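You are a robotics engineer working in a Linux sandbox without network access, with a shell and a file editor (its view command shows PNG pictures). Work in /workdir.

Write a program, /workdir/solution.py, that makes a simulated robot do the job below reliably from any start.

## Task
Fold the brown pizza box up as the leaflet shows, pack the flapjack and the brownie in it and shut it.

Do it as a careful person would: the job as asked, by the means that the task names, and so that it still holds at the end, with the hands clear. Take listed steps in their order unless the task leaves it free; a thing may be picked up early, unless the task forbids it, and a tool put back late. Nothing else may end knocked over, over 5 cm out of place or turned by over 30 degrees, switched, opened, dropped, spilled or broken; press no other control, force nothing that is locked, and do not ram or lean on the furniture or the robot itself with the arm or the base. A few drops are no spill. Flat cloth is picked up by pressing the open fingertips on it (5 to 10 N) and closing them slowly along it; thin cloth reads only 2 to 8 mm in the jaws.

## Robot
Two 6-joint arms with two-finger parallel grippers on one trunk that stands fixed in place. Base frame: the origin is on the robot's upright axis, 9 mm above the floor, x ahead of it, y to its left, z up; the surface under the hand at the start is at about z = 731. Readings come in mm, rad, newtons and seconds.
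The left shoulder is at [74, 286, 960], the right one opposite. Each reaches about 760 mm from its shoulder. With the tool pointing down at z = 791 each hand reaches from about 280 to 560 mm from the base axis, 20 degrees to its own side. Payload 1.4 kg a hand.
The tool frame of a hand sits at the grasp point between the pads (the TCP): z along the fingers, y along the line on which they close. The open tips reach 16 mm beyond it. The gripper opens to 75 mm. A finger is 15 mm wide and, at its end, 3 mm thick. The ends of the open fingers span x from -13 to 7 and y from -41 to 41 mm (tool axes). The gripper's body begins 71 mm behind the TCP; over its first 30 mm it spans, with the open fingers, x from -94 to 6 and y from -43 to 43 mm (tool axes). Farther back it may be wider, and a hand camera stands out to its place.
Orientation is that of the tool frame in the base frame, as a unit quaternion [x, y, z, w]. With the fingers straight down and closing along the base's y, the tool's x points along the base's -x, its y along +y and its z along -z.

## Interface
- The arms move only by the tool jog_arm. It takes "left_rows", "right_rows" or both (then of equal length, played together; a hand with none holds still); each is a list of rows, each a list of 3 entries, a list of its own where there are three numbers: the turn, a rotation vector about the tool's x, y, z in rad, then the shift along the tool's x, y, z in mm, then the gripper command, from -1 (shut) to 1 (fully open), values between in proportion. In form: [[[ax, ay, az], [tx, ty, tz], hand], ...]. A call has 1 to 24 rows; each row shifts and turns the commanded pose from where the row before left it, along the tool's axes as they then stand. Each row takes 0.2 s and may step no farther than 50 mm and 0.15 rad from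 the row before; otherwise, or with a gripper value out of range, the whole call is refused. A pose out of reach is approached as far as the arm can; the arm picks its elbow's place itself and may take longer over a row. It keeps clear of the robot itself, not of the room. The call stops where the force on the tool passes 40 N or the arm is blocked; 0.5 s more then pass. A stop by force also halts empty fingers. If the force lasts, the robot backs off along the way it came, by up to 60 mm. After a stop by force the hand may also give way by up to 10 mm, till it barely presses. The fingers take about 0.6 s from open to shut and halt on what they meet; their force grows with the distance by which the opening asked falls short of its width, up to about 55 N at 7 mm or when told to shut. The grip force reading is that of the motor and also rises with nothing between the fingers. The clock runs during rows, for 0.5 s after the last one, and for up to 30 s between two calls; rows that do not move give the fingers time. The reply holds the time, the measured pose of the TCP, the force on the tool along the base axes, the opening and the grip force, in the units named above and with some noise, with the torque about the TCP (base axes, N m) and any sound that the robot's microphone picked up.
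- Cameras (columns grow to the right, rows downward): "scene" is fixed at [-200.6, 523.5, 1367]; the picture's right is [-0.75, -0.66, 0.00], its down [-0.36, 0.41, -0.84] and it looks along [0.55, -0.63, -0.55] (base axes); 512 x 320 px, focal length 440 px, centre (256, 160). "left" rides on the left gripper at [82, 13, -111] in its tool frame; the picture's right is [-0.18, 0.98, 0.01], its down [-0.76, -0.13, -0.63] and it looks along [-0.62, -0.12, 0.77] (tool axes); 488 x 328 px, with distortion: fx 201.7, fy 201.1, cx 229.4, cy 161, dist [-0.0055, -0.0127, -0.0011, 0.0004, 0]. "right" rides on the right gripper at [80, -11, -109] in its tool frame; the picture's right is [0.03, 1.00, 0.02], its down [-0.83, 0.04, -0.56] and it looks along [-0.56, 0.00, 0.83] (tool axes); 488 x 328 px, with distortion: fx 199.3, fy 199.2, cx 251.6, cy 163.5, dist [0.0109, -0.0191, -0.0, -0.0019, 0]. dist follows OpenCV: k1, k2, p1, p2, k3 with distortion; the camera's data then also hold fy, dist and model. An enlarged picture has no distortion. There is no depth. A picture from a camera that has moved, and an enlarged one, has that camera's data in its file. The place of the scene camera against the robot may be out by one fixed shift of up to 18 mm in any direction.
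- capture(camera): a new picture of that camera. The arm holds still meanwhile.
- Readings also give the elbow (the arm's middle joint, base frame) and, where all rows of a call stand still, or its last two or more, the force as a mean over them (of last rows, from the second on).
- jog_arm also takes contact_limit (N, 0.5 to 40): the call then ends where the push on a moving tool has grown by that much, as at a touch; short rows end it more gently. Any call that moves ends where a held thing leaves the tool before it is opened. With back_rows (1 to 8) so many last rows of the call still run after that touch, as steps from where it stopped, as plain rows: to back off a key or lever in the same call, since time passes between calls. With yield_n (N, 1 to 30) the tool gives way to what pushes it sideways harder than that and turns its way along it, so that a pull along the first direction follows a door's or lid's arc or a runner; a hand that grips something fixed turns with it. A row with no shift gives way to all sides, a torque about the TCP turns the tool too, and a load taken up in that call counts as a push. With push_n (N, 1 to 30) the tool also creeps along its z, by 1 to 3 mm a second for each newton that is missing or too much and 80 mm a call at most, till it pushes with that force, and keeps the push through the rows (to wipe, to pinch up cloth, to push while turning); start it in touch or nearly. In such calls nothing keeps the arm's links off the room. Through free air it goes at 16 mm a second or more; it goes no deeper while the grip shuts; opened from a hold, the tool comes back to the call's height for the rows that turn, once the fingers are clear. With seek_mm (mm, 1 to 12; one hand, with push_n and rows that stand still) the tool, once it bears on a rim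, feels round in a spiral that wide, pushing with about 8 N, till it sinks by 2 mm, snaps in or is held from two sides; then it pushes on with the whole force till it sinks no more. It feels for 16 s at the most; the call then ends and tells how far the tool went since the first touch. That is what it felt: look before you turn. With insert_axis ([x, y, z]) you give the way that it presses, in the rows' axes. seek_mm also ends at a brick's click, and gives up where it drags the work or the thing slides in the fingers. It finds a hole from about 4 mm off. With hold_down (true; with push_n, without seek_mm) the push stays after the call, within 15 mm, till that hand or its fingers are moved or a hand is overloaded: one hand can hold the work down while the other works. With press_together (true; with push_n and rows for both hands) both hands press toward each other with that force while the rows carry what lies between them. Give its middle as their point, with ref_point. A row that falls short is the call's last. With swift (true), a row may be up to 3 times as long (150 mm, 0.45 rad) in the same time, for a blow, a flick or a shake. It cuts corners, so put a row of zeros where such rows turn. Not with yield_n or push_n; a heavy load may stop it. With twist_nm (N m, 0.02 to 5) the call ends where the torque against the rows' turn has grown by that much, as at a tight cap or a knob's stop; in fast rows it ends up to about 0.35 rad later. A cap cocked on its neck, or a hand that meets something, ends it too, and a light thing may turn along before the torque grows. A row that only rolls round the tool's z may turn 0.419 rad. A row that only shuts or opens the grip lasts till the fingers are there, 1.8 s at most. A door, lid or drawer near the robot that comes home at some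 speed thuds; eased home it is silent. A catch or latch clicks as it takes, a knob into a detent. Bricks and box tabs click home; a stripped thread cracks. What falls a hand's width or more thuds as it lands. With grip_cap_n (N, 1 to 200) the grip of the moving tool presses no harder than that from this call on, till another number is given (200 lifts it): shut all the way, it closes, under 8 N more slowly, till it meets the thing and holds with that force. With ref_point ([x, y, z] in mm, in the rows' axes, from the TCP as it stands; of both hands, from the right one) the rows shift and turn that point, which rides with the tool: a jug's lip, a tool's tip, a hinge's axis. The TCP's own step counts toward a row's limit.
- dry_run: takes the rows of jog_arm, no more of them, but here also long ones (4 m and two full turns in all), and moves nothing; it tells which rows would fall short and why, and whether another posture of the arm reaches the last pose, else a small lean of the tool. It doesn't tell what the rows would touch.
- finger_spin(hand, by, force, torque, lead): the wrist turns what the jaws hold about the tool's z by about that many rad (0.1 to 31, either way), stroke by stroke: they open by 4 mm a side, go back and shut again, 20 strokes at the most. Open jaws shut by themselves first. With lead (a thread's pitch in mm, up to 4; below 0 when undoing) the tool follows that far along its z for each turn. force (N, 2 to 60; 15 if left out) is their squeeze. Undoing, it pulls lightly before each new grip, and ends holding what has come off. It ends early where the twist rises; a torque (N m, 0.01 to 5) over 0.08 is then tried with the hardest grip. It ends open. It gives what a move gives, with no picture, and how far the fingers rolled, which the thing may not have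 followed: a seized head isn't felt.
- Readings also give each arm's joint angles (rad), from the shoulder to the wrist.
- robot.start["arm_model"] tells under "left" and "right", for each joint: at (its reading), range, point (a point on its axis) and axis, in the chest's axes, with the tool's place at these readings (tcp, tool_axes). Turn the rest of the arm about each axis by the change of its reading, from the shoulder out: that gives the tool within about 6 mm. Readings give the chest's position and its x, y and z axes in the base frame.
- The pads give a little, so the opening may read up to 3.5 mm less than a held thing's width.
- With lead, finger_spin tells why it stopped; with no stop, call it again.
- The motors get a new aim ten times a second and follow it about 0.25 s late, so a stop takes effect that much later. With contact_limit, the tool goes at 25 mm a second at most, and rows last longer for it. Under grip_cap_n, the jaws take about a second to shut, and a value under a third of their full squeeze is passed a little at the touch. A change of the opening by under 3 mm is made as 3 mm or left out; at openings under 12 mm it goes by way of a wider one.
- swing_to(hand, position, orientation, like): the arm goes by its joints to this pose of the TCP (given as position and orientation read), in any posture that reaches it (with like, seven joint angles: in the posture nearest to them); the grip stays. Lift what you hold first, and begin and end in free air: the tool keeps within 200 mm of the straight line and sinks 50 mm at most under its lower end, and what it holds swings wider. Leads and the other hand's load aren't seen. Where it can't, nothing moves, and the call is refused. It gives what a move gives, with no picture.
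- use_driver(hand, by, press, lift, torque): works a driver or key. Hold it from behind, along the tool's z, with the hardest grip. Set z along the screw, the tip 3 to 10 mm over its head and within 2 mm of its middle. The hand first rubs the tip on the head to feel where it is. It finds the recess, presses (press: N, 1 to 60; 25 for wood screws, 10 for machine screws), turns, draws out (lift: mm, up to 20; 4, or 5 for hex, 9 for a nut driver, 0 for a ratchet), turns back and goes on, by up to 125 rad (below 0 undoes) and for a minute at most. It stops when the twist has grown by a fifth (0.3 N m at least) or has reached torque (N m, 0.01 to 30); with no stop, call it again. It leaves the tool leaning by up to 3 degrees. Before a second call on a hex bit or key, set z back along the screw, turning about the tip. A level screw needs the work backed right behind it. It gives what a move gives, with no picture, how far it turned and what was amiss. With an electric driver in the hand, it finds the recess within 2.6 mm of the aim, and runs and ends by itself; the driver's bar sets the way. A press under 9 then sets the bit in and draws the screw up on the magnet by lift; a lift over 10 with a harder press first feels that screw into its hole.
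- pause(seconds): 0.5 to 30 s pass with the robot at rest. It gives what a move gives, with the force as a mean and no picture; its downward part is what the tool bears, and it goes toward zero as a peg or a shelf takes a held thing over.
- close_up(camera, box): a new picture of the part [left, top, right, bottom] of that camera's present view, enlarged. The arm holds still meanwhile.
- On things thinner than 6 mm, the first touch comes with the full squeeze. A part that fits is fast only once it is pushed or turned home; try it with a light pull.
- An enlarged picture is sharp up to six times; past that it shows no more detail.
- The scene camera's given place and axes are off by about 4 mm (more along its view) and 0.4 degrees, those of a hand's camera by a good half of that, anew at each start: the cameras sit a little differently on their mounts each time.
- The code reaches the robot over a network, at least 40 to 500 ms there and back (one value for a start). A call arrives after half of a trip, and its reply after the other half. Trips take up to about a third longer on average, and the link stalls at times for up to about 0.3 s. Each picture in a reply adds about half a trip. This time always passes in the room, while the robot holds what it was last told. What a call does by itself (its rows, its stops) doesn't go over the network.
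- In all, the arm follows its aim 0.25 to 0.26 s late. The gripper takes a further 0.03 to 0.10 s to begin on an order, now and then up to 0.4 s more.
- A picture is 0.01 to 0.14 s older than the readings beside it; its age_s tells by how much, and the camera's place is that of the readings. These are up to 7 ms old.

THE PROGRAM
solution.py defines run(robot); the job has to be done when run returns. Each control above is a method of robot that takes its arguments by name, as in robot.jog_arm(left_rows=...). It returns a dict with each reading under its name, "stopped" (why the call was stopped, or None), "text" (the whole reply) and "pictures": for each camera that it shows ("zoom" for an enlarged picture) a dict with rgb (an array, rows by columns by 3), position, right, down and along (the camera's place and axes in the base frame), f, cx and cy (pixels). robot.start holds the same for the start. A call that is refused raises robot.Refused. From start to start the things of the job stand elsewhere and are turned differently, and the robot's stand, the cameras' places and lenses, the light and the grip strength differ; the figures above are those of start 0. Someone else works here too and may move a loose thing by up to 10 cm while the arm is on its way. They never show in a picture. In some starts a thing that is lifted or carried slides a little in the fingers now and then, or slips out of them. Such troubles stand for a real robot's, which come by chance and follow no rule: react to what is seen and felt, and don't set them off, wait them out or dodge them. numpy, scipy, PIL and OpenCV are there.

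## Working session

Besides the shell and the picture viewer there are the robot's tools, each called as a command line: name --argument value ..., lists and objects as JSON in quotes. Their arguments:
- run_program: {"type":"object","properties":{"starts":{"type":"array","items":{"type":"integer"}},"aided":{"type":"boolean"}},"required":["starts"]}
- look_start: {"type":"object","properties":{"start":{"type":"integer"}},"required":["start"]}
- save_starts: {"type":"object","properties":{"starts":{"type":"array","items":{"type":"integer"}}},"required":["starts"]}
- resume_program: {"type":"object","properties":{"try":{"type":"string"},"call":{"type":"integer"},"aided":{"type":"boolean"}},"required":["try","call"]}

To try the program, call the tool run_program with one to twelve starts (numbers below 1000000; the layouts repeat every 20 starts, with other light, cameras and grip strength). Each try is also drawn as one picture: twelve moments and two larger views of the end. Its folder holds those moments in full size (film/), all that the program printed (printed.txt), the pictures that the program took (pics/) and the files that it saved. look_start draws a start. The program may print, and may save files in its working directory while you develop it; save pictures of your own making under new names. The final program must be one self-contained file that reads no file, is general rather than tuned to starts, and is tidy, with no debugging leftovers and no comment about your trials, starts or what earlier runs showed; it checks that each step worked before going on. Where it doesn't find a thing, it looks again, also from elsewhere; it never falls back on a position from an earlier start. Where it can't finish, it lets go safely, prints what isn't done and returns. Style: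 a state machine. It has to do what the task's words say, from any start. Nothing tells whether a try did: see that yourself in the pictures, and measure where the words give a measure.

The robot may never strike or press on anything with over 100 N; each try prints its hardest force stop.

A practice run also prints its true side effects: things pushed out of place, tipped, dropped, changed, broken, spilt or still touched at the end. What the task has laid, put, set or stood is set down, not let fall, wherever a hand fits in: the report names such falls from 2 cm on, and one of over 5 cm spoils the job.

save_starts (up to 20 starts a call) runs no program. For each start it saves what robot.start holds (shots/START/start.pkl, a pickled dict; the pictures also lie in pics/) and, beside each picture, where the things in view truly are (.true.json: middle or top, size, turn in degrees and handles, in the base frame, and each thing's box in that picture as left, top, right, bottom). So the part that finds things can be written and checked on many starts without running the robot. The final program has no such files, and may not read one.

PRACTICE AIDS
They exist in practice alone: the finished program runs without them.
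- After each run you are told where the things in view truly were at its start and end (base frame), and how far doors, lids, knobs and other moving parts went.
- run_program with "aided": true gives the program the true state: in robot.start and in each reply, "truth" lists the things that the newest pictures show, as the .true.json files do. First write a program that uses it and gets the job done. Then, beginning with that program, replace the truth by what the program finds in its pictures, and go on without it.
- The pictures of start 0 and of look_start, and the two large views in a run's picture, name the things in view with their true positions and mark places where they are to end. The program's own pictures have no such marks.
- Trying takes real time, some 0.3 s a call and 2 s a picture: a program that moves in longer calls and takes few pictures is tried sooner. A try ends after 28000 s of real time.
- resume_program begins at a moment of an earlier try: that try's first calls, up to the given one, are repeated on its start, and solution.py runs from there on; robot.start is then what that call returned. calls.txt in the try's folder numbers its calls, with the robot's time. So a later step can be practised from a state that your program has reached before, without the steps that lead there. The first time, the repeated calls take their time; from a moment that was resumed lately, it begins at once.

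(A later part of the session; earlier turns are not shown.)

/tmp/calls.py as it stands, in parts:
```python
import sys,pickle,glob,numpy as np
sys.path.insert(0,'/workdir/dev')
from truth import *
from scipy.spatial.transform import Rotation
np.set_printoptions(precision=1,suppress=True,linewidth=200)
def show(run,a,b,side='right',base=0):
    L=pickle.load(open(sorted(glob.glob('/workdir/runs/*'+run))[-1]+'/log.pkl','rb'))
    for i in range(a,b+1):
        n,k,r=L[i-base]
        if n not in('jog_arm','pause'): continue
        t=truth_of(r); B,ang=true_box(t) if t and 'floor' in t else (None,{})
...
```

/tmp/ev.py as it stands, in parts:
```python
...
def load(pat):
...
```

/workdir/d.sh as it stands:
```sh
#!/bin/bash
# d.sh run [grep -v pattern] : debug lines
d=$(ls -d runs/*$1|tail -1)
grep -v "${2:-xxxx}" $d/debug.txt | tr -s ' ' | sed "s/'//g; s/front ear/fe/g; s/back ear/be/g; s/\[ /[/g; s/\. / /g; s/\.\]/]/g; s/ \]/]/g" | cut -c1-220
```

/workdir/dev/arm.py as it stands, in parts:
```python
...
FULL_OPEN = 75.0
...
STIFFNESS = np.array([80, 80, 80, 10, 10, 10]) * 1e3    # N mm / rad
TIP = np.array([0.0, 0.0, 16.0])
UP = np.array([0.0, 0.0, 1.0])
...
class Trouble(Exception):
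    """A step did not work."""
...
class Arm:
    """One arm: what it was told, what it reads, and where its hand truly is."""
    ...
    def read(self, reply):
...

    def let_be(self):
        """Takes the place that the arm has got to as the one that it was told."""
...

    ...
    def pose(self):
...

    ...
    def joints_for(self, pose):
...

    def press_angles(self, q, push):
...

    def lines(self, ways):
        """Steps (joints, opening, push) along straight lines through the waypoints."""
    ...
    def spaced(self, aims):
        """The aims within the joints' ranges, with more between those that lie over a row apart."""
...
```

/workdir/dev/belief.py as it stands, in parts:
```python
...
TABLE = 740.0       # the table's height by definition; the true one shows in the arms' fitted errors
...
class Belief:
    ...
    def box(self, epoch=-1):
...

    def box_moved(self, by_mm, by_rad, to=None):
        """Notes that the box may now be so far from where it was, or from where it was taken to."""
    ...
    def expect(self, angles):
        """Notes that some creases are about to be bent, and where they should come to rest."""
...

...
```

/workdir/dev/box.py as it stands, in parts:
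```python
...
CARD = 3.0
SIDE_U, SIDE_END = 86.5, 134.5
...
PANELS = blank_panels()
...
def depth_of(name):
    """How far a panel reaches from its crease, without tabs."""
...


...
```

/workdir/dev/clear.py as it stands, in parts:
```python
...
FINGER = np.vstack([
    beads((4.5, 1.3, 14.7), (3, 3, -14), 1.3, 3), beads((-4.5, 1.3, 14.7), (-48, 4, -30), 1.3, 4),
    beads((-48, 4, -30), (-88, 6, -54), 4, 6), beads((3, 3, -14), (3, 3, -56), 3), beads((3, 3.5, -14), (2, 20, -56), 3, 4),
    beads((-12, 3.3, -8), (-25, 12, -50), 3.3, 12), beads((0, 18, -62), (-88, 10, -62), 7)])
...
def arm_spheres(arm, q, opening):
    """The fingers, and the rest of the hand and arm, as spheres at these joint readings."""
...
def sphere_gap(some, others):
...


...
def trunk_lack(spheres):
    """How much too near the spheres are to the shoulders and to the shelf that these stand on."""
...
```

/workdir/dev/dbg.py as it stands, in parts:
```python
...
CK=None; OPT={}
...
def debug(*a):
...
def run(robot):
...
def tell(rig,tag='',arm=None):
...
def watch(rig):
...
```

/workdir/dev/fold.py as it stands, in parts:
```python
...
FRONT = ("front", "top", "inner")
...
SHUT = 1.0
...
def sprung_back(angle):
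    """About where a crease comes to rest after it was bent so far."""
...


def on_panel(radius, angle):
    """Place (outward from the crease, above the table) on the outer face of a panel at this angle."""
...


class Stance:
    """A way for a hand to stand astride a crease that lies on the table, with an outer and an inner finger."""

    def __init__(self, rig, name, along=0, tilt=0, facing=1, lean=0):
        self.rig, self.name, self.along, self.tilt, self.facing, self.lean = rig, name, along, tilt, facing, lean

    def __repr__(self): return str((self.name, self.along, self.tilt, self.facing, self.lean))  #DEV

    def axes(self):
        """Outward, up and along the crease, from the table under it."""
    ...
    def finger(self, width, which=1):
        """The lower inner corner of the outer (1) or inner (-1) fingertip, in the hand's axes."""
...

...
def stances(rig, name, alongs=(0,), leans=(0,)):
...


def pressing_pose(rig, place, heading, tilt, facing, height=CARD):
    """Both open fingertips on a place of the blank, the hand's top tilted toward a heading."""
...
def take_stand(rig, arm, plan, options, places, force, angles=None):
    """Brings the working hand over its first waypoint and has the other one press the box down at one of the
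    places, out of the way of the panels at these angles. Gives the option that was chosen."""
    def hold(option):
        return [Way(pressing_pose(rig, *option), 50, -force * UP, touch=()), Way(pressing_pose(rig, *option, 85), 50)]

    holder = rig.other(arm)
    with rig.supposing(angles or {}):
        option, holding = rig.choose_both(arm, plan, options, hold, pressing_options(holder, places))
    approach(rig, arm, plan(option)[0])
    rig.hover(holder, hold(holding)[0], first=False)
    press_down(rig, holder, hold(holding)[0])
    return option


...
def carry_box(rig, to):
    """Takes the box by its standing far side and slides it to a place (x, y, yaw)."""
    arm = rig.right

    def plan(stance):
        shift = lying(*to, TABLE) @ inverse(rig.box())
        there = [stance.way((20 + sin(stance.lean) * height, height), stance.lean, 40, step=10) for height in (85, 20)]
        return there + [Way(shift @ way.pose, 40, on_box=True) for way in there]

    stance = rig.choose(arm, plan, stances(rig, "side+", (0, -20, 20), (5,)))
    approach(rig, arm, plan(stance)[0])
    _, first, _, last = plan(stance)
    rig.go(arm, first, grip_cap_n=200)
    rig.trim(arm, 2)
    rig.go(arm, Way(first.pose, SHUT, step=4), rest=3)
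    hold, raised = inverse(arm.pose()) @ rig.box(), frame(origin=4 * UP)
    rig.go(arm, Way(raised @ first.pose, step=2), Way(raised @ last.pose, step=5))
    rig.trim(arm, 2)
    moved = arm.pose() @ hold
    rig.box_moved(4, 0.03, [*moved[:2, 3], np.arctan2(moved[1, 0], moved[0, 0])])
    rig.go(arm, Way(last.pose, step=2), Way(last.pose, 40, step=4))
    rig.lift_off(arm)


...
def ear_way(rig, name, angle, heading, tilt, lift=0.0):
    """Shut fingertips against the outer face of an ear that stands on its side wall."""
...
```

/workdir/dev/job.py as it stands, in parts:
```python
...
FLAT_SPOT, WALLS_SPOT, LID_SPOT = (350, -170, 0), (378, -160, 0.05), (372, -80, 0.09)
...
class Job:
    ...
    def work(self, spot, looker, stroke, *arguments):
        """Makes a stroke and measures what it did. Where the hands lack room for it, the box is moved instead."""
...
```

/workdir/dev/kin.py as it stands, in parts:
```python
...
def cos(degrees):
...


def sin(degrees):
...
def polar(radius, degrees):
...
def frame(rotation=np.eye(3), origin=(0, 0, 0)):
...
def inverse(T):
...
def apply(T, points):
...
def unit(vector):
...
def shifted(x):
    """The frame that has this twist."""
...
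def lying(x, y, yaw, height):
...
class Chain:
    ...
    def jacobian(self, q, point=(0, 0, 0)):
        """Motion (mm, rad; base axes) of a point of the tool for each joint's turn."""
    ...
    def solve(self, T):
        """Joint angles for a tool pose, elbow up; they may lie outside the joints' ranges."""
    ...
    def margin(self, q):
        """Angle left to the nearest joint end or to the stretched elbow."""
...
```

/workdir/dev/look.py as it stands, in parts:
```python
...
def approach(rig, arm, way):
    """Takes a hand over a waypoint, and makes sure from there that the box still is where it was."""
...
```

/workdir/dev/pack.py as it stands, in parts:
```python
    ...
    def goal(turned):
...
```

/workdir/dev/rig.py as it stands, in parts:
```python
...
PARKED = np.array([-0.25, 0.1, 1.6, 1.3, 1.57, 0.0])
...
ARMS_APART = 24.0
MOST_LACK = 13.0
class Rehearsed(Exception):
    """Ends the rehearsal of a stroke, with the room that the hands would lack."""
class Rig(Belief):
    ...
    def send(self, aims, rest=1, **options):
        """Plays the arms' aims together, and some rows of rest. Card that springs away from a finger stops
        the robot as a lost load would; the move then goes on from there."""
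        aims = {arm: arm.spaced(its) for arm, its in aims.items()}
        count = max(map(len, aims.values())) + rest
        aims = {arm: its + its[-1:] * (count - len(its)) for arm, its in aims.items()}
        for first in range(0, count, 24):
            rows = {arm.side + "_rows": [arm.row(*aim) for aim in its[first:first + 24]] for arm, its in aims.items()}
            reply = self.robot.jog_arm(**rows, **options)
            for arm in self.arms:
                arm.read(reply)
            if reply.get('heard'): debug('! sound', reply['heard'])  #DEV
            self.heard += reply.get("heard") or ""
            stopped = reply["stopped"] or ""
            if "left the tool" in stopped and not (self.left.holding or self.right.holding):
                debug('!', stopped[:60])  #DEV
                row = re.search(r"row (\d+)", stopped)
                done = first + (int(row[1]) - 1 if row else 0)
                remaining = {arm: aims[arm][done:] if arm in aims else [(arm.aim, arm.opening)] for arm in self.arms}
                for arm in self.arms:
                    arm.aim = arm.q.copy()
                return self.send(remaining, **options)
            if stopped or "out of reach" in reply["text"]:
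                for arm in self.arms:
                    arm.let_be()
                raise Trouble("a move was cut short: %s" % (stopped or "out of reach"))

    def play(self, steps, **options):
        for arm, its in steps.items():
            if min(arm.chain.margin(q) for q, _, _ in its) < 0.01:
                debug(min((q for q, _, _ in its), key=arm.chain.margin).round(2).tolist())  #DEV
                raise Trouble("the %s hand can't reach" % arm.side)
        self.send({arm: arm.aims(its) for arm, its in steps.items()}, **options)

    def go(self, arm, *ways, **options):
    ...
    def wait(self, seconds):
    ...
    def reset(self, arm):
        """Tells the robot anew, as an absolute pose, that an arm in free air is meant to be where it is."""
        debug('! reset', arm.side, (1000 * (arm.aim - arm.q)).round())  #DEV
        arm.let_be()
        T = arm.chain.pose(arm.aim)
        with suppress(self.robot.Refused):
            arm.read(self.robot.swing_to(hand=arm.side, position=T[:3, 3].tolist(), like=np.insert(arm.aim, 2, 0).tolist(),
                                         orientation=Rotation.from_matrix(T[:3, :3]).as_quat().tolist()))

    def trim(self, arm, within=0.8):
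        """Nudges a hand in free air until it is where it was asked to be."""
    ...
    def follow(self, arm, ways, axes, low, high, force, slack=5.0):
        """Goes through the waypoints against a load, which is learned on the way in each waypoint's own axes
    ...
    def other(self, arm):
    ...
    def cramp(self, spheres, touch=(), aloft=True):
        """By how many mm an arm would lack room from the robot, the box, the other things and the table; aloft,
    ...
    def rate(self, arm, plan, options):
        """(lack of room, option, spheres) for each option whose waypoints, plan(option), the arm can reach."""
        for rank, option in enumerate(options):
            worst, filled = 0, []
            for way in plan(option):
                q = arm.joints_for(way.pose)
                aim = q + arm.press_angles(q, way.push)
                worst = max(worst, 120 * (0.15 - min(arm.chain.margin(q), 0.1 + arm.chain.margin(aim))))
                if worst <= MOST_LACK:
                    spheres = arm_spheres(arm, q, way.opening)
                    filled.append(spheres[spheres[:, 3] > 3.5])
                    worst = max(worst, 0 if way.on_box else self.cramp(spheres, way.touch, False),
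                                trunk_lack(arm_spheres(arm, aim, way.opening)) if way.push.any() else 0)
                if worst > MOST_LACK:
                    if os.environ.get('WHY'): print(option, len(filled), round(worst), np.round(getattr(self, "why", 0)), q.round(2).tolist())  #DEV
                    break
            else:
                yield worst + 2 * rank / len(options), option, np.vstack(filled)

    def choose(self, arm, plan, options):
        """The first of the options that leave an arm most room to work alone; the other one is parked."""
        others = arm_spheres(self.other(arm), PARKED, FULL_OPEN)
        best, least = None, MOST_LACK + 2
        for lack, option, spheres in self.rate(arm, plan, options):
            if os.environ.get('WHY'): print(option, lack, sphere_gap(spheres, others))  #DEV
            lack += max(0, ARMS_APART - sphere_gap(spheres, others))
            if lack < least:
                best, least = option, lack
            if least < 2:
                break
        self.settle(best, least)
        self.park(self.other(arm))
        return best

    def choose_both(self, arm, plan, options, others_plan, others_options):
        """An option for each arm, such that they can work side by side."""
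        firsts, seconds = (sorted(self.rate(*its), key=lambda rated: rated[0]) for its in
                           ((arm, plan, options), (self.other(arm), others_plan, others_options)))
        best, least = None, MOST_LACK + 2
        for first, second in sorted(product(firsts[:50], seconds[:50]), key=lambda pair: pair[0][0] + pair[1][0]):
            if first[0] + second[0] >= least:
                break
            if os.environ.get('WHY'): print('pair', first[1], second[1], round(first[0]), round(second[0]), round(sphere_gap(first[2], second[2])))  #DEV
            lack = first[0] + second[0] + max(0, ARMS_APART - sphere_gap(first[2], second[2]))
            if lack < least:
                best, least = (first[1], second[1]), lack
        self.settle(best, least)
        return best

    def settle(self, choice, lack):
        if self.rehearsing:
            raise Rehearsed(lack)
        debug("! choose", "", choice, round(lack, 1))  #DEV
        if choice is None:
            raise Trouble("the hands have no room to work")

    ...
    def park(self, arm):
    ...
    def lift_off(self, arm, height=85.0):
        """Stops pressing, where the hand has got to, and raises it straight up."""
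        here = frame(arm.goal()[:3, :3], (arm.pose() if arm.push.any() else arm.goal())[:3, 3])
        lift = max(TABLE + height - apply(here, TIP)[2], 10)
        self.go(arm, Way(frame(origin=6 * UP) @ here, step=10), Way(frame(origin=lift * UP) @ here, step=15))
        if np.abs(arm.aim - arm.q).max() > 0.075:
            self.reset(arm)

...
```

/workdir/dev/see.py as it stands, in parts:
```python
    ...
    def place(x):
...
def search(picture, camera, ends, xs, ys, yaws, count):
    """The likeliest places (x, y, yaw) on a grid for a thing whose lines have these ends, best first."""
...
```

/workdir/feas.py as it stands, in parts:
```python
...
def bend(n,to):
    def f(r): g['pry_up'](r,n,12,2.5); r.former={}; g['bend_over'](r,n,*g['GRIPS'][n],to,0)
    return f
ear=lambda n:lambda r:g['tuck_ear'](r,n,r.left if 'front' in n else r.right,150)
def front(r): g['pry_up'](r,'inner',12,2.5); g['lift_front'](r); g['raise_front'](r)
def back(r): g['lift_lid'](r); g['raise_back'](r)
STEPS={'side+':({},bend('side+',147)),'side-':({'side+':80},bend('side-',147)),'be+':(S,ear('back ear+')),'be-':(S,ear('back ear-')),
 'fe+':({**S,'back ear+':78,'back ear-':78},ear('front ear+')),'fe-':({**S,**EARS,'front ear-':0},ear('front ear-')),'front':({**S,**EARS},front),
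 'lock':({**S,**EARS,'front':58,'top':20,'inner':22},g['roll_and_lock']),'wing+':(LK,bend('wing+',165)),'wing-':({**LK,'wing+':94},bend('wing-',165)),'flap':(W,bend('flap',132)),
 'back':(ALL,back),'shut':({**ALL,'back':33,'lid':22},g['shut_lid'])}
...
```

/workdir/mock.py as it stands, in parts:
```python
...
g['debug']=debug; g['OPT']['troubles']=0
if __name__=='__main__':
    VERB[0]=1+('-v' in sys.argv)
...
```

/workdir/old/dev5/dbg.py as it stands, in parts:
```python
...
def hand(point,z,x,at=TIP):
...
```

```bash
cd /workdir && cat > /tmp/joints.py <<'E'
import sys,pickle,glob; sys.path.insert(0,'dev')
from rig import *
np.set_printoptions(precision=0,suppress=True,linewidth=200)
def replay(run):
    L=pickle.load(open('runs/%s/log.pkl'%run,'rb')); st=pickle.load(open('shots/%s/start.pkl'%run.split('start')[1],'rb'))
    A=[Arm(s,st) for s in('left','right')]; T=[a.chain.pose(a.aim) for a in A]
    for i,(n,k,r) in enumerate(L[1:],1):
        if 'left_position' not in r or n=='dry_run': continue
        for a in A: a.was=a.q; a.read(r)
        for j,a in enumerate(A):
            for row in k.get(a.side+'_rows',[]): T[j]=T[j]@shifted(np.r_[row[0],row[1]])
            if n=='swing_to' and k['hand']==a.side: T[j]=frame(Rotation.from_quat(k['orientation']).as_matrix(),k['position'])
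            a.aim=a.chain.solve(T[j])
        if n=='jog_arm': yield i,A,k,r
        if r.get('stopped') or 'out of reach' in r['text']: T=[a.chain.pose(a.q) for a in A]
if __name__=='__main__':
  for i,A,k,r in replay(sys.argv[1]):
    a=A[int(sys.argv[4])]
    if int(sys.argv[2])<=i<=int(sys.argv[3]): print(i,'dq',1e3*(a.q-a.was),'aim-q',1e3*(a.aim-a.q),'1N up',1e3*a.press_angles(a.q,np.r_[0,0,1.,0,0,0]),'1N x',1e3*a.press_angles(a.q,np.r_[1.,0,0,0,0,0]))
E
python3 /tmp/joints.py 057_start9 146 160 1 | sed 's/\. / /g' | tr -s ' '; python3 /tmp/joints.py 057_start13 149 157 1| sed 's/\. / /g' | tr -s ' '
```

```text
146 dq [ -0 -42 -21 26 -2 -3.] aim-q [ -22 -21 -33 -112 17 -45.] 1N up [ 0 -2 -2 -5 -5 -0.] 1N x [ -1 -2 -6 -24 6 -4.]
147 dq [-16 -24 -37 78 -7 -21.] aim-q [-22 -32 -31 -95 44 -44.] 1N up [ 0 -2 -2 -4 -5 0.] 1N x [ -1 -2 -6 -24 5 -4.]
148 dq [-18 -11 -43 69 5 -27.] aim-q [-22 -30 -32 -92 55 -39.] 1N up [ 0 -2 -2 -4 -5 -0.] 1N x [ -1 -2 -6 -25 5 -4.]
149 dq [-21 22 -42 52 1 -22.] aim-q [-22 3 -42 -90 59 -41.] 1N up [ 0 -2 -2 -3 -5 0.] 1N x [ -1 -2 -6 -25 4 -4.]
150 dq [ -6 3 -11 13 -1 -9.] aim-q [ -21 -2 -39 -116 53 -36.] 1N up [ 0 -3 -2 -3 -5 0.] 1N x [ -1 -2 -6 -25 4 -4.]
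151 dq [ 0 3 -5 3 -0 2.] aim-q [ -22 -7 -40 -133 48 -41.] 1N up [ 0 -3 -2 -3 -5 0.] 1N x [ -1 -2 -6 -25 4 -4.]
152 dq [ 0 -1 -0 0 -0 0.] aim-q [ -23 -9 -43 -147 45 -42.] 1N up [ 0 -3 -2 -3 -5 0.] 1N x [ -1 -2 -6 -25 4 -4.]
153 dq [-0 0 -1 0 -2 0.] aim-q [ -20 -11 -47 -163 46 -40.] 1N up [ 0 -3 -2 -3 -5 0.] 1N x [ -1 -2 -6 -25 4 -4.]
154 dq [-0 1 -2 1 0 1.] aim-q [ -23 -15 -47 -176 44 -45.] 1N up [ 0 -3 -2 -3 -5 0.] 1N x [ -1 -2 -6 -25 4 -4.]
155 dq [ 0 -2 1 -2 -0 0.] aim-q [ -23 -16 -52 -186 44 -47.] 1N up [ 0 -3 -2 -3 -5 0.] 1N x [ -1 -2 -6 -25 4 -4.]
156 dq [-0 -0 -0 0 -0 0.] aim-q [ -23 -17 -55 -198 45 -49.] 1N up [ 0 -3 -2 -3 -5 0.] 1N x [ -1 -2 -6 -25 4 -4.]
157 dq [ 1 -0 0 -2 0 -0.] aim-q [ -25 -17 -60 -207 45 -51.] 1N up [ 0 -3 -2 -3 -5 0.] 1N x [ -1 -2 -6 -25 4 -4.]
158 dq [-4 -0 -4 0 0 0.] aim-q [ -20 -18 -60 -219 46 -50.] 1N up [ 0 -3 -2 -3 -5 0.] 1N x [ -1 -2 -6 -25 4 -4.]
159 dq [-28 25 -81 -42 19 -40.] aim-q [ -13 -7 -37 -158 36 -39.] 1N up [ 0 -3 -3 -6 -4 -0.] 1N x [ -1 -2 -5 -25 4 -4.]
160 dq [ -3 31 -26 -9 11 -5.] aim-q [-19 14 -27 -67 31 -38.] 1N up [ 0 -3 -3 -6 -4 -1.] 1N x [ -1 -2 -5 -25 4 -4.]
149 dq [ -3 -6 -39 59 0 -5.] aim-q [ -7 -35 -54 -94 -2 13.] 1N up [ 0 -3 -3 -8 -6 1.] 1N x [ -1 -2 -5 -24 4 4.]
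150 dq [ 1 -0 -5 7 0 0.] aim-q [ -8 -37 -52 -113 -7 16.] 1N up [ 0 -3 -3 -7 -6 1.] 1N x [ -1 -2 -5 -24 4 4.]
151 dq [-1 -5 -2 2 2 -0.] aim-q [ -7 -34 -54 -127 -13 18.] 1N up [ 0 -3 -3 -8 -6 1.] 1N x [ -1 -2 -5 -24 4 4.]
152 dq [ -7 24 -46 54 -7 -12.] aim-q [ -9 -3 -58 -141 -5 20.] 1N up [ 0 -3 -3 -7 -6 1.] 1N x [ -1 -2 -5 -24 4 4.]
153 dq [-1 -1 -1 0 -0 -0.] aim-q [ -6 -7 -64 -161 -16 25.] 1N up [ 0 -3 -3 -7 -6 1.] 1N x [ -1 -2 -5 -24 4 4.]
154 dq [ -0 -1 -14 -0 -2 0.] aim-q [ -6 -13 -56 -180 -23 29.] 1N up [ 0 -3 -3 -7 -6 1.] 1N x [ -1 -2 -5 -24 4 4.]
155 dq [ 0 -1 -12 -45 -1 2.] aim-q [ -3 -12 -48 -146 -20 32.] 1N up [ 0 -4 -3 -9 -6 1.] 1N x [ -1 -2 -5 -23 4 4.]
156 dq [ -6 25 -42 28 1 -2.] aim-q [ -13 -1 -57 -122 -8 16.] 1N up [ 0 -4 -3 -8 -6 1.] 1N x [ -1 -2 -5 -23 4 4.]
157 dq [ -7 32 -39 21 -2 -5.] aim-q [ -13 4 -48 -114 8 9.] 1N up [ 0 -4 -3 -8 -6 1.] 1N x [ -1 -2 -5 -24 4 4.]
```

```bash
cd /workdir && python3 /tmp/calls.py 057_start9 178 188 | sed "s/'//g; s/\. / /g" | tr -s ' ' | cut -c1-200;  python3 /tmp/calls.py 057_start9 198 203 | sed "s/'//g; s/\. / /g" | tr -s ' ' | cut -c1-200; for s in 9 12 13; do ./d.sh 057_start$s | grep -B4 " ear [bf]" | grep "choose\| ear [bf]"; done
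```

```text
179 0 tip [ 480.3 -287.7 828.6] lean [-0.6 0.2] F [-11.2 -0.6 -0.7] w 0.0 g 0.0 box [ 377.9 -166.3 -3.7] {back ear+: -1, front ear+: -1, side+: 81, side-: 68}
180 0 tip [ 480.3 -287.7 828.6] lean [-0.6 0.2] F [-9.8 0.6 -0.6] w 0.0 g 0.1 box [ 377.9 -166.3 -3.7] {back ear+: -1, front ear+: -1, side+: 81, side-: 68}
181 24 tip [ 441.7 -272.5 774.9] lean [ 0.1 -5.9] F [ -6.1 -11.7 0.1] w 0.0 g 0.1 box [ 380.3 -163.5 -2.2] {back ear+: 47, front: 2, back: -3, side+: 95, side-: 68}
182 2 tip [ 444.3 -270.2 775.3] lean [-0.1 -6.3] F [ -7.1 -13.2 -0.7] w 0.0 g 0.1 box [ 381.5 -162.4 -1.4] {back ear+: 48, front: 2, back: -3, side+: 95, side-: 68}
183 2 tip [ 445.3 -269.2 775.5] lean [ 0.3 -6.1] F [ 7.9 -10.7 -2.6] w 0.0 g 0.0 box [ 381.5 -162.4 -1.5] {back ear+: 48, front: 2, back: -3, side+: 95, side-: 68}
184 2 tip [ 445.3 -269 775.5] lean [ 0.2 -6.2] F [ 7.7 -10.3 -2.1] w 0.0 g 0.1 box [ 381.5 -162.3 -1.5] {back ear+: 48, front: 2, back: -3, side+: 95, side-: 68}
185 2 tip [ 445.4 -269 775.5] lean [ 0.2 -6.2] F [10.1 -9.8 -2.8] w 0.0 g 0.1 box [ 381.5 -162.1 -1.4] {back ear+: 48, front: 2, back: -3, side+: 95, side-: 68}
186 2 tip [ 445.6 -268.7 775.2] lean [ 0.4 -6.2] F [10.9 -9.3 -2.1] w 0.0 g 0.1 box [ 381.6 -162 -1.4] {back ear+: 48, front: 2, back: -3, side+: 95, side-: 68}
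187 2 tip [ 445.5 -268.7 775.2] lean [ 0.4 -6.2] F [ 9.9 -9.5 -2.9] w 0.0 g 0.0 box [ 381.7 -161.7 -1.3] {back ear+: 48, front: 2, back: -3, side+: 95, side-: 68}
188 7 tip [ 446.1 -271.2 772.8] lean [ 2.7 -2.8] F [10.2 -0.1 -3.5] w 0.0 g 0.0 box [ 381.5 -161.5 -1.4] {back ear+: 48, front: 1, back: -3, front ear+: -1, side+: 95, side-: 68}
198 24 tip [ 447.1 -234.3 780.8] lean [-0.4 -2.1] F [-8.2 -3.9 2.3] w 0.0 g 38.5 box [ 381.5 -161.8 -1.4] {back ear+: 160, front: 1, side+: 82, front ear+: -1, side-: 68}
199 2 tip [ 449.7 -222 778.3] lean [-0.8 -0.8] F [-9 -3.4 1.2] w 0.0 g 38.9 box [ 381.6 -161.8 -1.4] {back ear+: 166, front: 1, side+: 76, front ear+: -1, side-: 68}
200 2 tip [ 450.7 -219 777.7] lean [-0.6 0 ] F [ 0.3 -1.7 3.3] w 0.0 g 38.0 box [ 381.5 -161.8 -1.4] {back ear+: 166, front: 1, side+: 76, front ear+: -1, side-: 68}
201 2 tip [ 449 -217.4 775.2] lean [-0.8 0.7] F [ 0.1 -0.3 3.6] w 0.0 g 38.3 box [ 381.5 -161.8 -1.4] {back ear+: 166, front: 1, side+: 75, front ear+: -1, side-: 68}
202 2 tip [ 448.1 -218.7 773.2] lean [-0.7 0.4] F [ 0.2 -0.7 4.2] w 0.0 g 38.4 box [ 381.5 -161.8 -1.4] {back ear+: 167, front: 1, side+: 75, front ear+: -1, side-: 68}
203 7 tip [ 431.6 -245.7 773.7] lean [-1.6 0.2] F [ 8.4 2.7 -1.7] w 0.0 g 38.0 box [ 381.5 -161.8 -1.4] {back ear+: 135, front: 1, side+: 74, front ear+: -1, side-: 68}
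[175] ! choose ((-135, 0), ((0, 55), 65, 15, 1)) 1.1
[187] ear be+ 48
[193] ! choose ((-135, 0), ((0, 55), 65, 15, 1)) 1.1
[202] ear be+ 167
[208] ! choose ((120, 0), ((0, 55), 90, 15, -1)) 0.7
[215] ear be- 136
[221] ! choose ((60, 25), ((0, -55), -115, 38, -1)) 2.8
[233] ear fe+ 138
[239] ! choose ((240, 15), ((0, -55), -90, 0, -1)) 0.9
[251] ear fe- 135
[200] ! choose ((180, 0), ((0, 55), 40, 0, 1)) 0.9
[211] ear be+ 98
[217] ! choose ((180, 0), ((0, 55), 40, 0, 1)) 0.9
[225] ear be+ 170
[231] ! choose ((150, 0), ((0, 55), 40, 0, 1)) 0.4
[238] ear be- 139
[244] ! choose ((135, 25), ((0, -55), -65, 0, -1)) 2.0
[254] ear fe+ 158
[261] ! choose ((90, 25), ((0, -55), -115, 30, -1)) 2.6
[270] ear fe- 149
[169] ! choose ((-135, 0), ((0, 55), 65, 15, 1)) 1.1
[181] ear be+ 140
[187] ! choose ((150, 0), ((0, 55), 65, 15, 1)) 0.7
[198] ear be- 1
[204] ! choose ((150, 0), ((0, 55), 65, 15, 1)) 0.7
[212] ear be- 143
[218] ! choose ((60, 25), ((0, -55), -40, 0, 1)) 1.8
[229] ear fe+ 137
[235] ! choose ((210, 0), ((0, -55), -40, 0, 1)) 0.3
[246] ear fe- 138
```

```bash
cd /workdir
python3 ed.py <<'E'
@@ arm
<<<
class Way:
===
class OutOfReach(Trouble):
    """The robot can't make a move."""


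class Way:
>>>
@@ rig
<<<
from itertools import product
===
from collections import Counter
>>>
<<<
        self.robot, self.heard, self.things, self.rehearsing = robot, "", {}, False
...
    def play(self, steps, **options):
===
        self.robot, self.heard, self.things = robot, "", {}
        self.rehearsing, self.chosen = False, Counter()

    # Motion

    def jog(self, aims, checked, **options):
        """Makes one call of the robot, unless it tells beforehand that a row would fall short."""
        before = {arm: arm.aim for arm in aims}
        rows = {arm.side + "_rows": [arm.row(*aim) for aim in its] for arm, its in aims.items()}
        if checked and "fall short" in self.robot.dry_run(**rows)["text"]:
            debug('! dry', self.robot.dry[:150], round(sphere_gap(*[arm_spheres(a, a.aim, a.opening) for a in self.arms])))  #DEV
            for arm in aims:
                arm.let_be()
                arm.aim = before[arm]
            raise OutOfReach("a hand would come too near to the robot")
        reply = self.robot.jog_arm(**rows, **options)
        for arm in self.arms:
            arm.read(reply)
        if reply.get('heard'): debug('! sound', reply['heard'])  #DEV
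        self.heard += reply.get("heard") or ""
        return reply

    def send(self, aims, rest=1, checked=True, **options):
        """Plays the arms' aims together, and some rows of rest. Card that springs away from a finger stops
        the robot as a lost load would; the move then goes on from there."""
        aims = {arm: arm.spaced(its) for arm, its in aims.items()}
        count = max(map(len, aims.values())) + rest
        aims = {arm: its + its[-1:] * (count - len(its)) for arm, its in aims.items()}
        for first in range(0, count, 24):
            reply = self.jog({arm: its[first:first + 24] for arm, its in aims.items()}, checked, **options)
            stopped = reply["stopped"] or ""
            if "left the tool" in stopped and not (self.left.holding or self.right.holding):
                debug('!', stopped[:60])  #DEV
                row = re.search(r"row (\d+)", stopped)
                done = first + (int(row[1]) - 1 if row else 0)
                remaining = {arm: aims[arm][done:] if arm in aims else [(arm.aim, arm.opening)] for arm in self.arms}
                for arm in self.arms:
                    arm.aim = arm.q.copy()
                return self.send(remaining, 1, checked, **options)
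            if stopped or "out of reach" in reply["text"]:
                for arm in self.arms:
                    arm.let_be() if stopped else self.reset(arm)
                raise Trouble("a move was cut short: %s" % (stopped or "out of reach"))

>>>
<<<
                raise Trouble("the %s hand can't reach" % arm.side)
===
                raise OutOfReach("the %s hand can't reach" % arm.side)
>>>
<<<
        """Tells the robot anew, as an absolute pose, that an arm in free air is meant to be where it is."""
===
        """Tells the robot anew, as an absolute pose, that an arm is meant to be where it is."""
>>>
<<<
        held = apply(holder.pose(), TIP)
...
    # Planning
===
        held = apply(holder.pose(), TIP)

        def lag_behind(way, R):
            pose = frame(origin=(apply(holder.pose(), TIP) - held) * [1, 1, 0]) @ way.pose
            return pose, R.T @ (apply(pose, way.at) - apply(arm.pose(), way.at))

        for reached, (way, R) in enumerate(zip(ways, axes)):
            pose, lag = lag_behind(way, R)
            for tries in range(12 if lag[0] > 0 or way is ways[-1] else -1, -1, -1):
                try:
                    self.go(arm, Way(pose, way.opening, R @ force, way.step, way.at))
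                except OutOfReach:
                    return reached
                pose, lag = lag_behind(way, R)
                debug("follow", reached, force, lag, (pose - way.pose)[:2, 3], watch(self))  #DEV
                lag[0] += max(abs(lag[1]) - 7, 0)
                give = (R.T @ arm.chain.jacobian(arm.q, way.at)[:3]) ** 2 @ (1 / STIFFNESS)
                was, force = force, np.clip(force + 0.7 * lag / give, low, high)
                if lag[0] < slack and (abs(force[1] - was[1]) * give[1] < slack or lag[0] < -slack):
                    break
                if lag[0] >= slack and (was[0] >= high[0] or not tries):
                    return reached
        return len(ways)

>>>
<<<
        """(lack of room, option, spheres) for each option whose waypoints, plan(option), the arm can reach."""
...
    def travel(self, arm, q, opening=FULL_OPEN, first=False):
===
        """For each option whose waypoints, plan(option), the arm can reach: the lack of room, the option, and the
        spheres that the arm fills, truly and as it is told, which is what the robot keeps clear. Options count
        less if they come late or were chosen for this stroke before."""
        for rank, option in enumerate(options):
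            worst, filled, told = 0, [], []
            for way in plan(option):
                q = arm.joints_for(way.pose)
                aim = q + arm.press_angles(q, way.push)
                worst = max(worst, 120 * (0.15 - min(arm.chain.margin(q), 0.1 + arm.chain.margin(aim))))
                if worst <= MOST_LACK:
                    filled.append(arm_spheres(arm, q, way.opening))
                    told.append(arm_spheres(arm, aim, way.opening) if way.push.any() else filled[-1])
                    worst = max(worst, trunk_lack(told[-1]), 0 if way.on_box else self.cramp(filled[-1], way.touch, False))
                if worst > MOST_LACK:
                    if os.environ.get('WHY'): print(option, len(filled), round(worst), np.round(getattr(self, "why", 0)), q.round(2).tolist())  #DEV
                    break
            else:
                worst += 2 * rank / len(options) + min(2 * self.chosen[option], 5)
                yield worst, option, [spheres[spheres[:, 3] > 2.5] for spheres in map(np.vstack, (filled, told))]

    def choose(self, arm, plan, options):
        """The first of the options that leave an arm most room to work alone; the other one is parked."""
        others = arm_spheres(self.other(arm), PARKED, FULL_OPEN)
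        best, least = None, MOST_LACK + 4
        for lack, option, (spheres, _) in self.rate(arm, plan, options):
            if os.environ.get('WHY'): print(option, lack, sphere_gap(spheres, others))  #DEV
            lack += max(0, ARMS_APART - sphere_gap(spheres, others))
            if lack < least:
                best, least = [option], lack
            if least < 2:
                break
        self.settle(best, least)
        self.park(self.other(arm))
        return best[0]

    def choose_both(self, arm, plan, options, others_plan, others_options):
        """An option for each arm, such that they can work side by side."""
        firsts, seconds = (sorted(self.rate(*its), key=lambda rated: rated[0]) for its in
                           ((arm, plan, options), (self.other(arm), others_plan, others_options)))
        best, least = None, MOST_LACK + 4
        for first, second in sorted(product(firsts[:60], seconds[:80]), key=lambda pair: pair[0][0] + pair[1][0]):
            lack = first[0] + second[0]
            if lack >= least:
                break
            for stride in (5, 1):
                if lack < least:
                    gap = min(sphere_gap(some[::stride], others[::stride]) for some, others in zip(first[2], second[2]))
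                    lack = first[0] + second[0] + max(0, ARMS_APART - gap)
            if os.environ.get('WHY'): print('pair', first[1], second[1], round(first[0]), round(second[0]), [round(sphere_gap(*s)) for s in zip(first[2], second[2])])  #DEV
            if lack < least:
                best, least = (first[1], second[1]), lack
        self.settle(best, least)
        return best

    def settle(self, choice, lack):
        if self.rehearsing:
            raise Rehearsed(lack)
        debug("! choose", "", choice, round(lack, 1))  #DEV
        if choice is None:
            raise Trouble("the hands have no room to work")
        self.chosen.update(choice)

>>>
<<<
                    self.send({arm: arm.aims(arm.lines(ways))})
===
                    self.send({arm: arm.aims(arm.lines(ways))}, checked=False)
>>>
@@ fold
<<<
LOCKED = FRONT + ("side+", "side-", "front ear+", "front ear-")
===
LOCKED = dict.fromkeys(FRONT + ("side+", "side-", "front ear+", "front ear-"), 90.0)
>>>
<<<
class Stance:
...
    def axes(self):
===
class Stance(namedtuple("Stance", "rig name along tilt facing lean", defaults=(0, 0, 1, 0))):
    """A way for a hand to stand astride a crease that lies on the table, with an outer and an inner finger."""
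    def __repr__(self): return str(self[1:])  #DEV

>>>
<<<
def take_stand(rig, arm, plan, options, places, force, angles=None):
...
    holder = rig.other(arm)
===
def take_stand(rig, arm, plan, options, places, force, angles=None, brace=0):
    """Brings the working hand over its first waypoint and has the other one press the box down at one of the
    places, out of the way of the panels at these angles and with room to brace. Gives the option that was chosen."""
    def hold(option):
        pose = pressing_pose(rig, *option)
        return ([Way(pose, 50, -force * UP, touch=()), Way(pressing_pose(rig, *option, 85), 50)]
                + [Way(pose, 50, brace - force * UP)] * bool(np.any(brace)))

>>>
<<<
def carry_box(rig, to):
...
def bend_over(rig, name, alongs, holds, to_angle, dwell):
===
def pinch_side(rig, name, to):
    """Takes a standing side between the fingers, which sets it upright, with room to slide the box to a place.
    Gives the hand's poses here and there."""
    arm = rig.right

    def plan(stance):
        shift = lying(*to, TABLE) @ inverse(rig.box())
        here = [stance.way((33, height), stance.lean, 56, step=10, touch=(name,)) for height in (85, 20)]
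        here.append(stance.way((1.5, 20), stance.lean, CARD, opening=SHUT, touch=(name,)))
        return here + [Way(shift @ way.pose, 56, on_box=True) for way in here[::2]]

    stance = rig.choose(arm, plan, stances(rig, name, (0, -20, 20), (-2,)))
    approach(rig, arm, plan(stance)[0])
    _, astride, pinching, _, there = plan(stance)
    rig.expect({name: rig.angles[name] + 4})
    rig.go(arm, astride, grip_cap_n=200)
    rig.trim(arm, 2)
    rig.go(arm, pinching, rest=3)
    return pinching.pose, there.pose


def carry_box(rig, to):
    """Takes the box by its standing far side and slides it to a place (x, y, yaw)."""
    arm, (here, there) = rig.right, pinch_side(rig, "side+", to)
    hold, raised = inverse(arm.pose()) @ rig.box(), frame(origin=4 * UP)
    rig.go(arm, Way(raised @ here, step=2), Way(raised @ there, step=5))
    rig.trim(arm, 2)
    moved = arm.pose() @ hold
    rig.box_moved(4, 0.03, [*moved[:2, 3], np.arctan2(moved[1, 0], moved[0, 0])])
    rig.go(arm, Way(there, step=2), Way(there, 50, step=4))
    rig.lift_off(arm)


def straighten(rig, name):
    """Holds a side that leans outward upright for a while."""
    arm, (here, _) = rig.right, pinch_side(rig, name, rig.places[-1])
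    rig.trim(arm, 2)
    debug("straight", name, watch(rig))  #DEV
    rig.wait(30)
    rig.go(arm, Way(here, 50, step=2))
    rig.lift_off(arm)


def pry_up(rig, name, arm, alongs, holds, force):
    """Lifts a flat panel off the table by a fingertip that pushes hard on its cut edge, against the other hand."""
    holder, depth = rig.other(arm), depth_of(name)
    angles = (10, 22, 36, 50, 62) + (75,) * (name == "inner")
    brace = (force - 8) * Stance(rig, name).axes()[:3, 0]

    def at(stance, place, push=(0, 0), step=4):
        return stance.way(place, stance.lean, 9 / sin(stance.lean), push, step=step)

    def plan(stance):
        return [at(stance, (depth + 7, 85)), at(stance, (depth - 50, 10))] + [
            at(stance, on_panel(depth, angle), polar(-force, angle - 17)) for angle in (0, angles[-1])]

    stance = take_stand(rig, arm, plan, stances(rig, name, alongs, (14, 10, 7.5)), holds, 24, brace=brace)
    rig.expect({"front": 3, "top": 15, name: 18} if name == "inner" else {name: sprung_back(angles[-1])})
    rig.go(arm, at(stance, (depth + 7, 7), step=12), grip_cap_n=200)
    rig.trim(arm, 1.5)
    rig.go(arm, at(stance, (depth + 6, 0), step=3), at(stance, (depth + 6, 0), (0, -5)), at(stance, (depth, 0), (-4, -5), 2))
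    hold = Way(holder.goal(), push=holder.push[:3], step=2)
    rig.play({arm: arm.lines([at(stance, (depth, 0), (-force, -3))]),
              holder: holder.lines([Way(hold.pose, push=hold.push[:3] + brace, step=2)])})
    tell(rig, 'loaded', arm)  #DEV
    rig.follow(arm, [at(stance, on_panel(depth, angle), step=3) for angle in angles], map(stance.swing_axes, angles),
               (0, force, -2), (12, force, 2), (2, force, 0))
    rig.play({arm: arm.lines([Way(arm.goal(), step=5)]), holder: holder.lines([hold])})
    rig.lift_off(arm)
    rig.lift_off(holder)


>>>
<<<
    stance = take_stand(rig, arm, plan, stances(rig, name, alongs, (12, 5)), holds, 18)
===
    stance = take_stand(rig, arm, plan, stances(rig, name, alongs, (12, 5)), holds, 18, {name: 0.87 * to_angle})
>>>
<<<
    tip = apply(T, [np.sign(u) * (SIDE_U + 27), v + end * 36, -5])
...
def front_shape(rig):
===
    z = -cos(tilt) * UP - sin(tilt) * np.array([cos(heading), sin(heading), 0])
    y = unit(np.cross(z, [cos(heading), sin(heading), 0]))
    R = np.c_[np.cross(y, z), y, z]
    offsets = (FINGER[:, :3] - TIP) * [1, 0, 1] @ R.T
    reach = (offsets @ T[:3, 2])[offsets[:, 2] < 20].max() + 4
    tip = apply(T, [np.sign(u) * (SIDE_U + 25), v + end * 36, -reach])
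    return Way(rig.box() @ frame(R, tip + lift * UP - R @ TIP), SHUT, step=5 + lift, touch=(name, PANELS[name][0]))


def tuck_ear(rig, name, arm, to_angle):
    """Swings an ear into the box while the other hand holds it. The fingers lead with their straight edge,
    or are tilted till their sloping one is steep."""
    end, angles = PANELS[name][2][1], np.linspace(rig.angles[name] - 16, to_angle, 9)

    def plan(option):
        return [ear_way(rig, name, angles[0], *option, 55)] + [ear_way(rig, name, a, *option) for a in angles[::4]]

    options = ([(off - 90 * end, tilt) for tilt in (0, 12, -10) for off in (0, 15, -15, 30, -30)]
               + [(off + 90 * end, tilt) for tilt in (26, 34) for off in (0, 20, -20, 40, -40, 65, -65, 90, -90)])
    option = take_stand(rig, arm, plan, options, [(0, -55 * end), (0, -80 * end)], 12)
    rig.expect({name: sprung_back(to_angle)})
    rig.go(arm, Way(ear_way(rig, name, angles[0], *option).pose, step=8), grip_cap_n=200)
    rig.trim(arm, 2)
    rig.go(arm, *[ear_way(rig, name, angle, *option) for angle in angles[1:]])
    rig.trim(arm, 2)
    debug("ear", name, watch(rig))  #DEV
    rig.go(arm, *[ear_way(rig, name, to_angle - back, *option) for back in (25, 50)])
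    rig.lift_off(arm)
    rig.lift_off(rig.other(arm))


>>>
<<<
    front.lean = 12
===
    front = front._replace(lean=12)
>>>
@@ job
<<<
PRIES = ((12, 2.5), (10, 3.5), (14, 1.5), (12, 3), (15, 2.5), (9, 2))       # grip force and lean, try by try
===
PRY_FORCES = (14, 16, 13, 18)
>>>
<<<
# For each panel that is bent over: where along it the hand may work, and where the other one may hold the blank.
===
# For each panel that is pried up or bent over: where along it a hand may work, and where the other one may hold.
PRIES = {
    "side+": ((0, 15), [(-40, 20), (-40, 35)]),
    "side-": ((0, 15), [(40, 20), (40, 35)]),
    "inner": ((0,), [(0, -30), (-20, -30)]),
    "wing+": ((25, 40), [(-40, -195), (-40, -180)]),
    "wing-": ((25, 40), [(40, -195), (40, -180)]),
    "flap": ((-20, 0), [(-25, -200), (-10, -200)]),
}
>>>
<<<
    def pry(self, spot, name):
        self.work(spot, self.rig.right, pry_up, name, *PRIES[self.strokes[pry_up, name] % len(PRIES)])
===
    def pry(self, spot, name, arm):
        self.work(spot, arm, pry_up, name, arm, *PRIES[name], PRY_FORCES[self.strokes[pry_up, name] % len(PRY_FORCES)])
>>>
<<<
            self.pry(spot, name)
===
            self.pry(spot, name, rig.right)
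>>>
<<<
            self.pry(WALLS_SPOT, "inner")
===
            self.pry(WALLS_SPOT, "inner", rig.left)
>>>
<<<
        rig, stroke = self.rig, partial(stroke, self.rig, *arguments)
===
        rig, kind, stroke = self.rig, (stroke, *arguments[:1]), partial(stroke, self.rig, *arguments)
        rig.chosen = self.choices.setdefault(kind, Counter())
>>>
<<<
            self.strokes[(stroke.func, *arguments[:1])] += 1
===
            self.strokes[kind] += 1
>>>
<<<
        self.nearest, self.strokes = None, Counter()
===
        self.nearest, self.strokes, self.choices = None, Counter(), {}
>>>
@@ dbg
<<<
            r=getattr(s.r,n)(**k); s.log.append
===
            r=getattr(s.r,n)(**k)
            if n=='dry_run': s.dry=r['text']
            s.log.append
>>>
<<<
    if CK: job.turns=0; job.rig.worked=list(getattr(job.rig,'worked',[]))
===
    if CK: job.turns=0; job.rig.worked=list(getattr(job.rig,'worked',[])); job.choices={}; job.rig.chosen=Counter()
>>>
@@ feas.py
<<<
    def f(r): g['pry_up'](r,n,12,2.5); r.former={}; g['bend_over'](r,n,*g['GRIPS'][n],to,0)
    return f
===
    def f(r): r.angles[n]=28; g['bend_over'](r,n,*g['GRIPS'][n],to,0)
    return f
pry=lambda n:lambda r:g['pry_up'](r,n,r.left if n=='inner' else r.right,*eval(os.environ.get('PRY') or "g['PRIES'][n]"),float(os.environ.get('P',14)))
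>>>
<<<
def front(r): g['pry_up'](r,'inner',12,2.5); g['lift_front'](r); g['raise_front'](r)
===
def front(r): r.angles.update(top=15,inner=18); g['raise_front'](r)
>>>
<<<
def test(step,x,y,yaw):
===
for n in ('side+','side-','wing+','wing-','flap'): STEPS['p'+n]=(STEPS[n][0],pry(n))
STEPS['pfront']=(STEPS['front'][0],pry('inner'))
for n in '+-': STEPS['st'+n]=(STEPS['lock'][0],lambda r,n=n:g['straighten'](r,'side'+n))
def test(step,x,y,yaw):
>>>
<<<
if list(STEPS).index(step)>6 else
===
if any(k in step for k in('lock','wing','flap','back','shut','st')) else
>>>
E
export OMP_NUM_THREADS=1; time (for s in pside+ pside- side+ side-; do python3 feas.py one $s 380 -160 0; done) 2>&1 | cut -c1-200 &  (for s in pfront pwing+ pwing- pflap; do python3 feas.py one $s 372 -80 5; done) 2>&1 | cut -c1-200; wait
```

```text
[0] ! choose  (('inner', 0, 0, 1, 14), ((0, -30), -65, 0, 1)) 0.1 ['take_stand', 'choose_both']
  0 
[0] ! choose  (('wing+', 25, 30, 1, 7.5), ((-40, -180), 90, 45, -1)) 3.1 ['take_stand', 'choose_both']
  3 
[0] ! choose  (('wing-', 25, 0, -1, 14), ((40, -180), 115, 45, -1)) 2.3 ['take_stand', 'choose_both']
  2 
[0] ! choose  (('flap', -20, 0, -1, 14), ((-25, -200), 90, 45, -1)) 5.4 ['take_stand', 'choose_both']
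  5 
[0] ! choose  (('side+', 0, 10, 1, 10), ((-40, 35), 90, 38, -1)) 1.7 ['take_stand', 'choose_both']
  2 
[0] ! choose  (('side-', 0, -30, -1, 14), ((40, 20), 90, 30, -1)) 2.2 ['take_stand', 'choose_both']
  2 
[0] ! choose  (('side+', -55, 20, 1, 12), ((-45, 60), 40, 0, -1)) 1.0 ['take_stand', 'choose_both']
  1 
[0] ! choose  (('side-', -55, -10, -1, 12), ((25, 60), 115, 15, -1)) 1.0 ['take_stand', 'choose_both']
  1 
real	0m8.367s
user	0m7.826s
sys	0m0.433s
```

```bash
cd /workdir && ./d.sh 057_start13 "look" | awk -F'[][]' '$2>=283 && $2<=402' | cut -c1-150
```

```text
[292] follow 0 [2 2 0] [1.4 -1.4 -3.7] [0 0] 4 10 8 73 76 75 80
[293] follow 1 [2.2 1.8 -0.3] [1.4 -2.6 -4.1] [0 0] 9 14 11 73 76 75 80
[294] follow 2 [2.4 1.2 -0.7] [1.7 -3.2 -3.6] [0 0] 16 17 14 73 76 75 80
[295] follow 3 [2.5 0.4 -1] [-0.8 -1.2 -3.2] [-0.1 0] 26 18 14 73 76 75 80
[296] follow 4 [2.5 0 -1.3] [-3.2 1.4 4.1] [-0.1 0] 36 18 14 73 76 75 80
[302] seen l 72/0.77 0.60 45/0.59 d 0.4 1.2 [427 -154 1] [8 -2 -1] front 15(14) top 2(9) inner 12(7)
[302] == front_wall 4 t=887
[302] ! choose ((front, 0, 0, 1, 24), ((0, -45), -40, 0, 1)) 0.1
[312] follow 0 [2 1 0] [3.5 1.5 0.5] [0 0] 23 13 11 73 76 75 80
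[313] follow 1 [2.3 1.5 0] [-3.3 2 0.4] [0 0] 40 17 14 73 76 75 80
[314] follow 2 [2 1.5 0.1] [4.6 -1.1 0.6] [0 0] 52 17 14 73 76 75 80
[315] follow 3 [2.6 1.3 0.1] [2 -1.3 0.2] [0 0] 72 17 14 73 76 83 84
[316] follow 4 [2.9 1.2 0.2] [2.2 -2.9 -0.8] [0 0] 90 17 14 73 76 93 92
[317] follow 5 [3.4 0.9 0.1] [5.2 -4.5 -0.9] [0 0] 95 26 20 73 76 105 110
[318] follow 5 [4.6 0.5 -0] [5 -4.2 -0.5] [-0 -0] 95 26 20 73 76 106 111
[319] follow 6 [5.8 0.2 -0.1] [5.7 -5.4 -1.2] [-0 -0] 95 43 21 76 76 112 112
[320] follow 6 [6.6 -0.4 -0.2] [3.2 -4.8 -1] [-0 -0] 95 47 21 77 77 114 113
[327] seen l 105/0.67 0.52 40/0.59 d 0.2 1.6 [427 -154 1] [8 -3 -1] front 50(53) top 22(23) inner 23(9) fe+ 75(80)
[327] == front_wall 5 t=947
[328] == inner_wall 1 t=947
[328] ! place roll_and_lock [427 -154 2] [370 -80 4] 0.5 2
[328] ! choose (side+, -20, 10, 1, 5) 0.3
[346] == inner_wall 2 t=989
[346] ! choose ((front, -45, 0, 1, 24), ((0, -125), -90, 0, 1)) 0.5
[357] follow 0 [3 0.5 0] [0.5 -1.1 -0.1] [0 0] 77 26 9 nan 78 86 86
[358] follow 1 [3.2 0.4 -0] [0.6 -1.8 -0.8] [0 0] 88 34 13 nan 78 91 91
[359] follow 2 [3.5 0.2 -0.1] [5.2 -1.1 -1.3] [0 0] 92 36 19 nan 79 98 98
[360] follow 2 [4.8 0.1 -0.2] [3.6 -0.9 -1.4] [0 0] 92 38 20 nan 79 98 98
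[361] follow 3 [5.7 0 -0.4] [1.8 -0.8 -1] [0.1 -0] 91 41 46 nan 81 97 97
[362] follow 4 [6 0 -0.4] [6.3 -3.5 -0.7] [0.2 -0.3] 91 42 57 nan 82 97 97
[363] follow 4 [6.6 0 -0.5] [3.2 -3.1 -0] [0.2 -0.3] 91 40 66 nan 83 96 96
[364] follow 5 [7 0 -0.5] [2.3 -5.5 1.2] [0.2 -0.3] 90 41 88 nan 84 92 92
[365] follow 6 [7.2 0 -0.4] [4.4 -8.8 1.2] [0.2 -0.3] 88 44 97 nan 85 89 89
[366] ! stopped in row 11 (left hand): the held thing left the tool;
[368] ! stopped in row 6 (left hand): the held thing left the tool; 
[369] pinched 91 58 122 nan 88 90 90 box [10 -1 -1] tilt 0 tip [-44.6 88.2 23.1] err [0.4 0.2 8.1] F [-2 3 4] w 8.2
[372] F 5 90 59 120 88 88 90 90 box [16 -7 -0] tilt 1 tip [-43.6 82.5 25] err [5.9 -5.5 10.7] F [-2 1 9] w 8.2
[373] F 10 90 59 120 88 88 90 90 box [16 -6 -0] tilt 2 tip [-43.9 83.5 24.3] err [5.6 -4.4 10.1] F [-4 4 14] w 8.2
[374] F 15 90 60 120 88 88 90 90 box [16 -6 -0] tilt 2 tip [-45.1 83.4 23.8] err [4.4 -4.5 9.5] F [2 -1 17] w 8.4
[375] F 20 90 60 120 88 88 90 90 box [16 -6 0] tilt 2 tip [-45.3 84.3 22.4] err [4.2 -3.6 8.1] F [-2 2 23] w 8.4
[376] F 25 90 60 120 88 88 90 90 box [16 -5 0] tilt 2 tip [-46.8 85.3 20.4] err [2.7 -2.6 6.1] F [0 0 27] w 8.4
[377] F 30 90 60 119 88 88 90 90 box [16 -5 0] tilt 2 tip [-48.4 86.4 16.1] err [1 -1.5 1.8] F [-1 1 30] w 8.4
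[378] F 35 90 60 119 88 88 90 90 box [16 -5 0] tilt 2 tip [-48.5 86.2 15.7] err [1 -1.7 1.4] F [2 -2 31] w 8.4
[385] seen l 116/0.69 0.64 28/0.85 d 0.4 12.6 [371 -80 4] [6 11 -1] front 56(54) top 36(33) inner 70(71)
[385] == inner_wall 3 t=1076
[385] ! choose ((front, -45, 0, 1, 24), ((0, -125), -90, 0, 1)) 0.5
[396] follow 0 [3 0.5 0] [-0.9 -16.5 3.8] [0 0] 38 40 75 nan 83 76 81
[397] follow 1 [2.7 0 0.4] [-17.4 -25.3 3.3] [0.1 -0.1] 12 45 92 nan 83 81 81
[398] follow 2 [1 0 0.7] [-21.5 -20 3.1] [0.1 -0.1] 2 49 97 nan 83 80 78
[399] follow 3 [1 0 1] [-18.7 -15.7 4.2] [0.1 -0.1] -0 48 96 nan 84 80 77
[400] follow 4 [1 0 1.4] [-17 -12.7 4] [0.1 0] 0 48 96 nan 84 80 76
[402] pinched 20 51 117 nan 84 90 93 box [10 -1 -0] tilt 0 tip [-44.3 83.3 19.5] err [0.7 -4.6 4.4] F [-5 7 3] w 9.1
```

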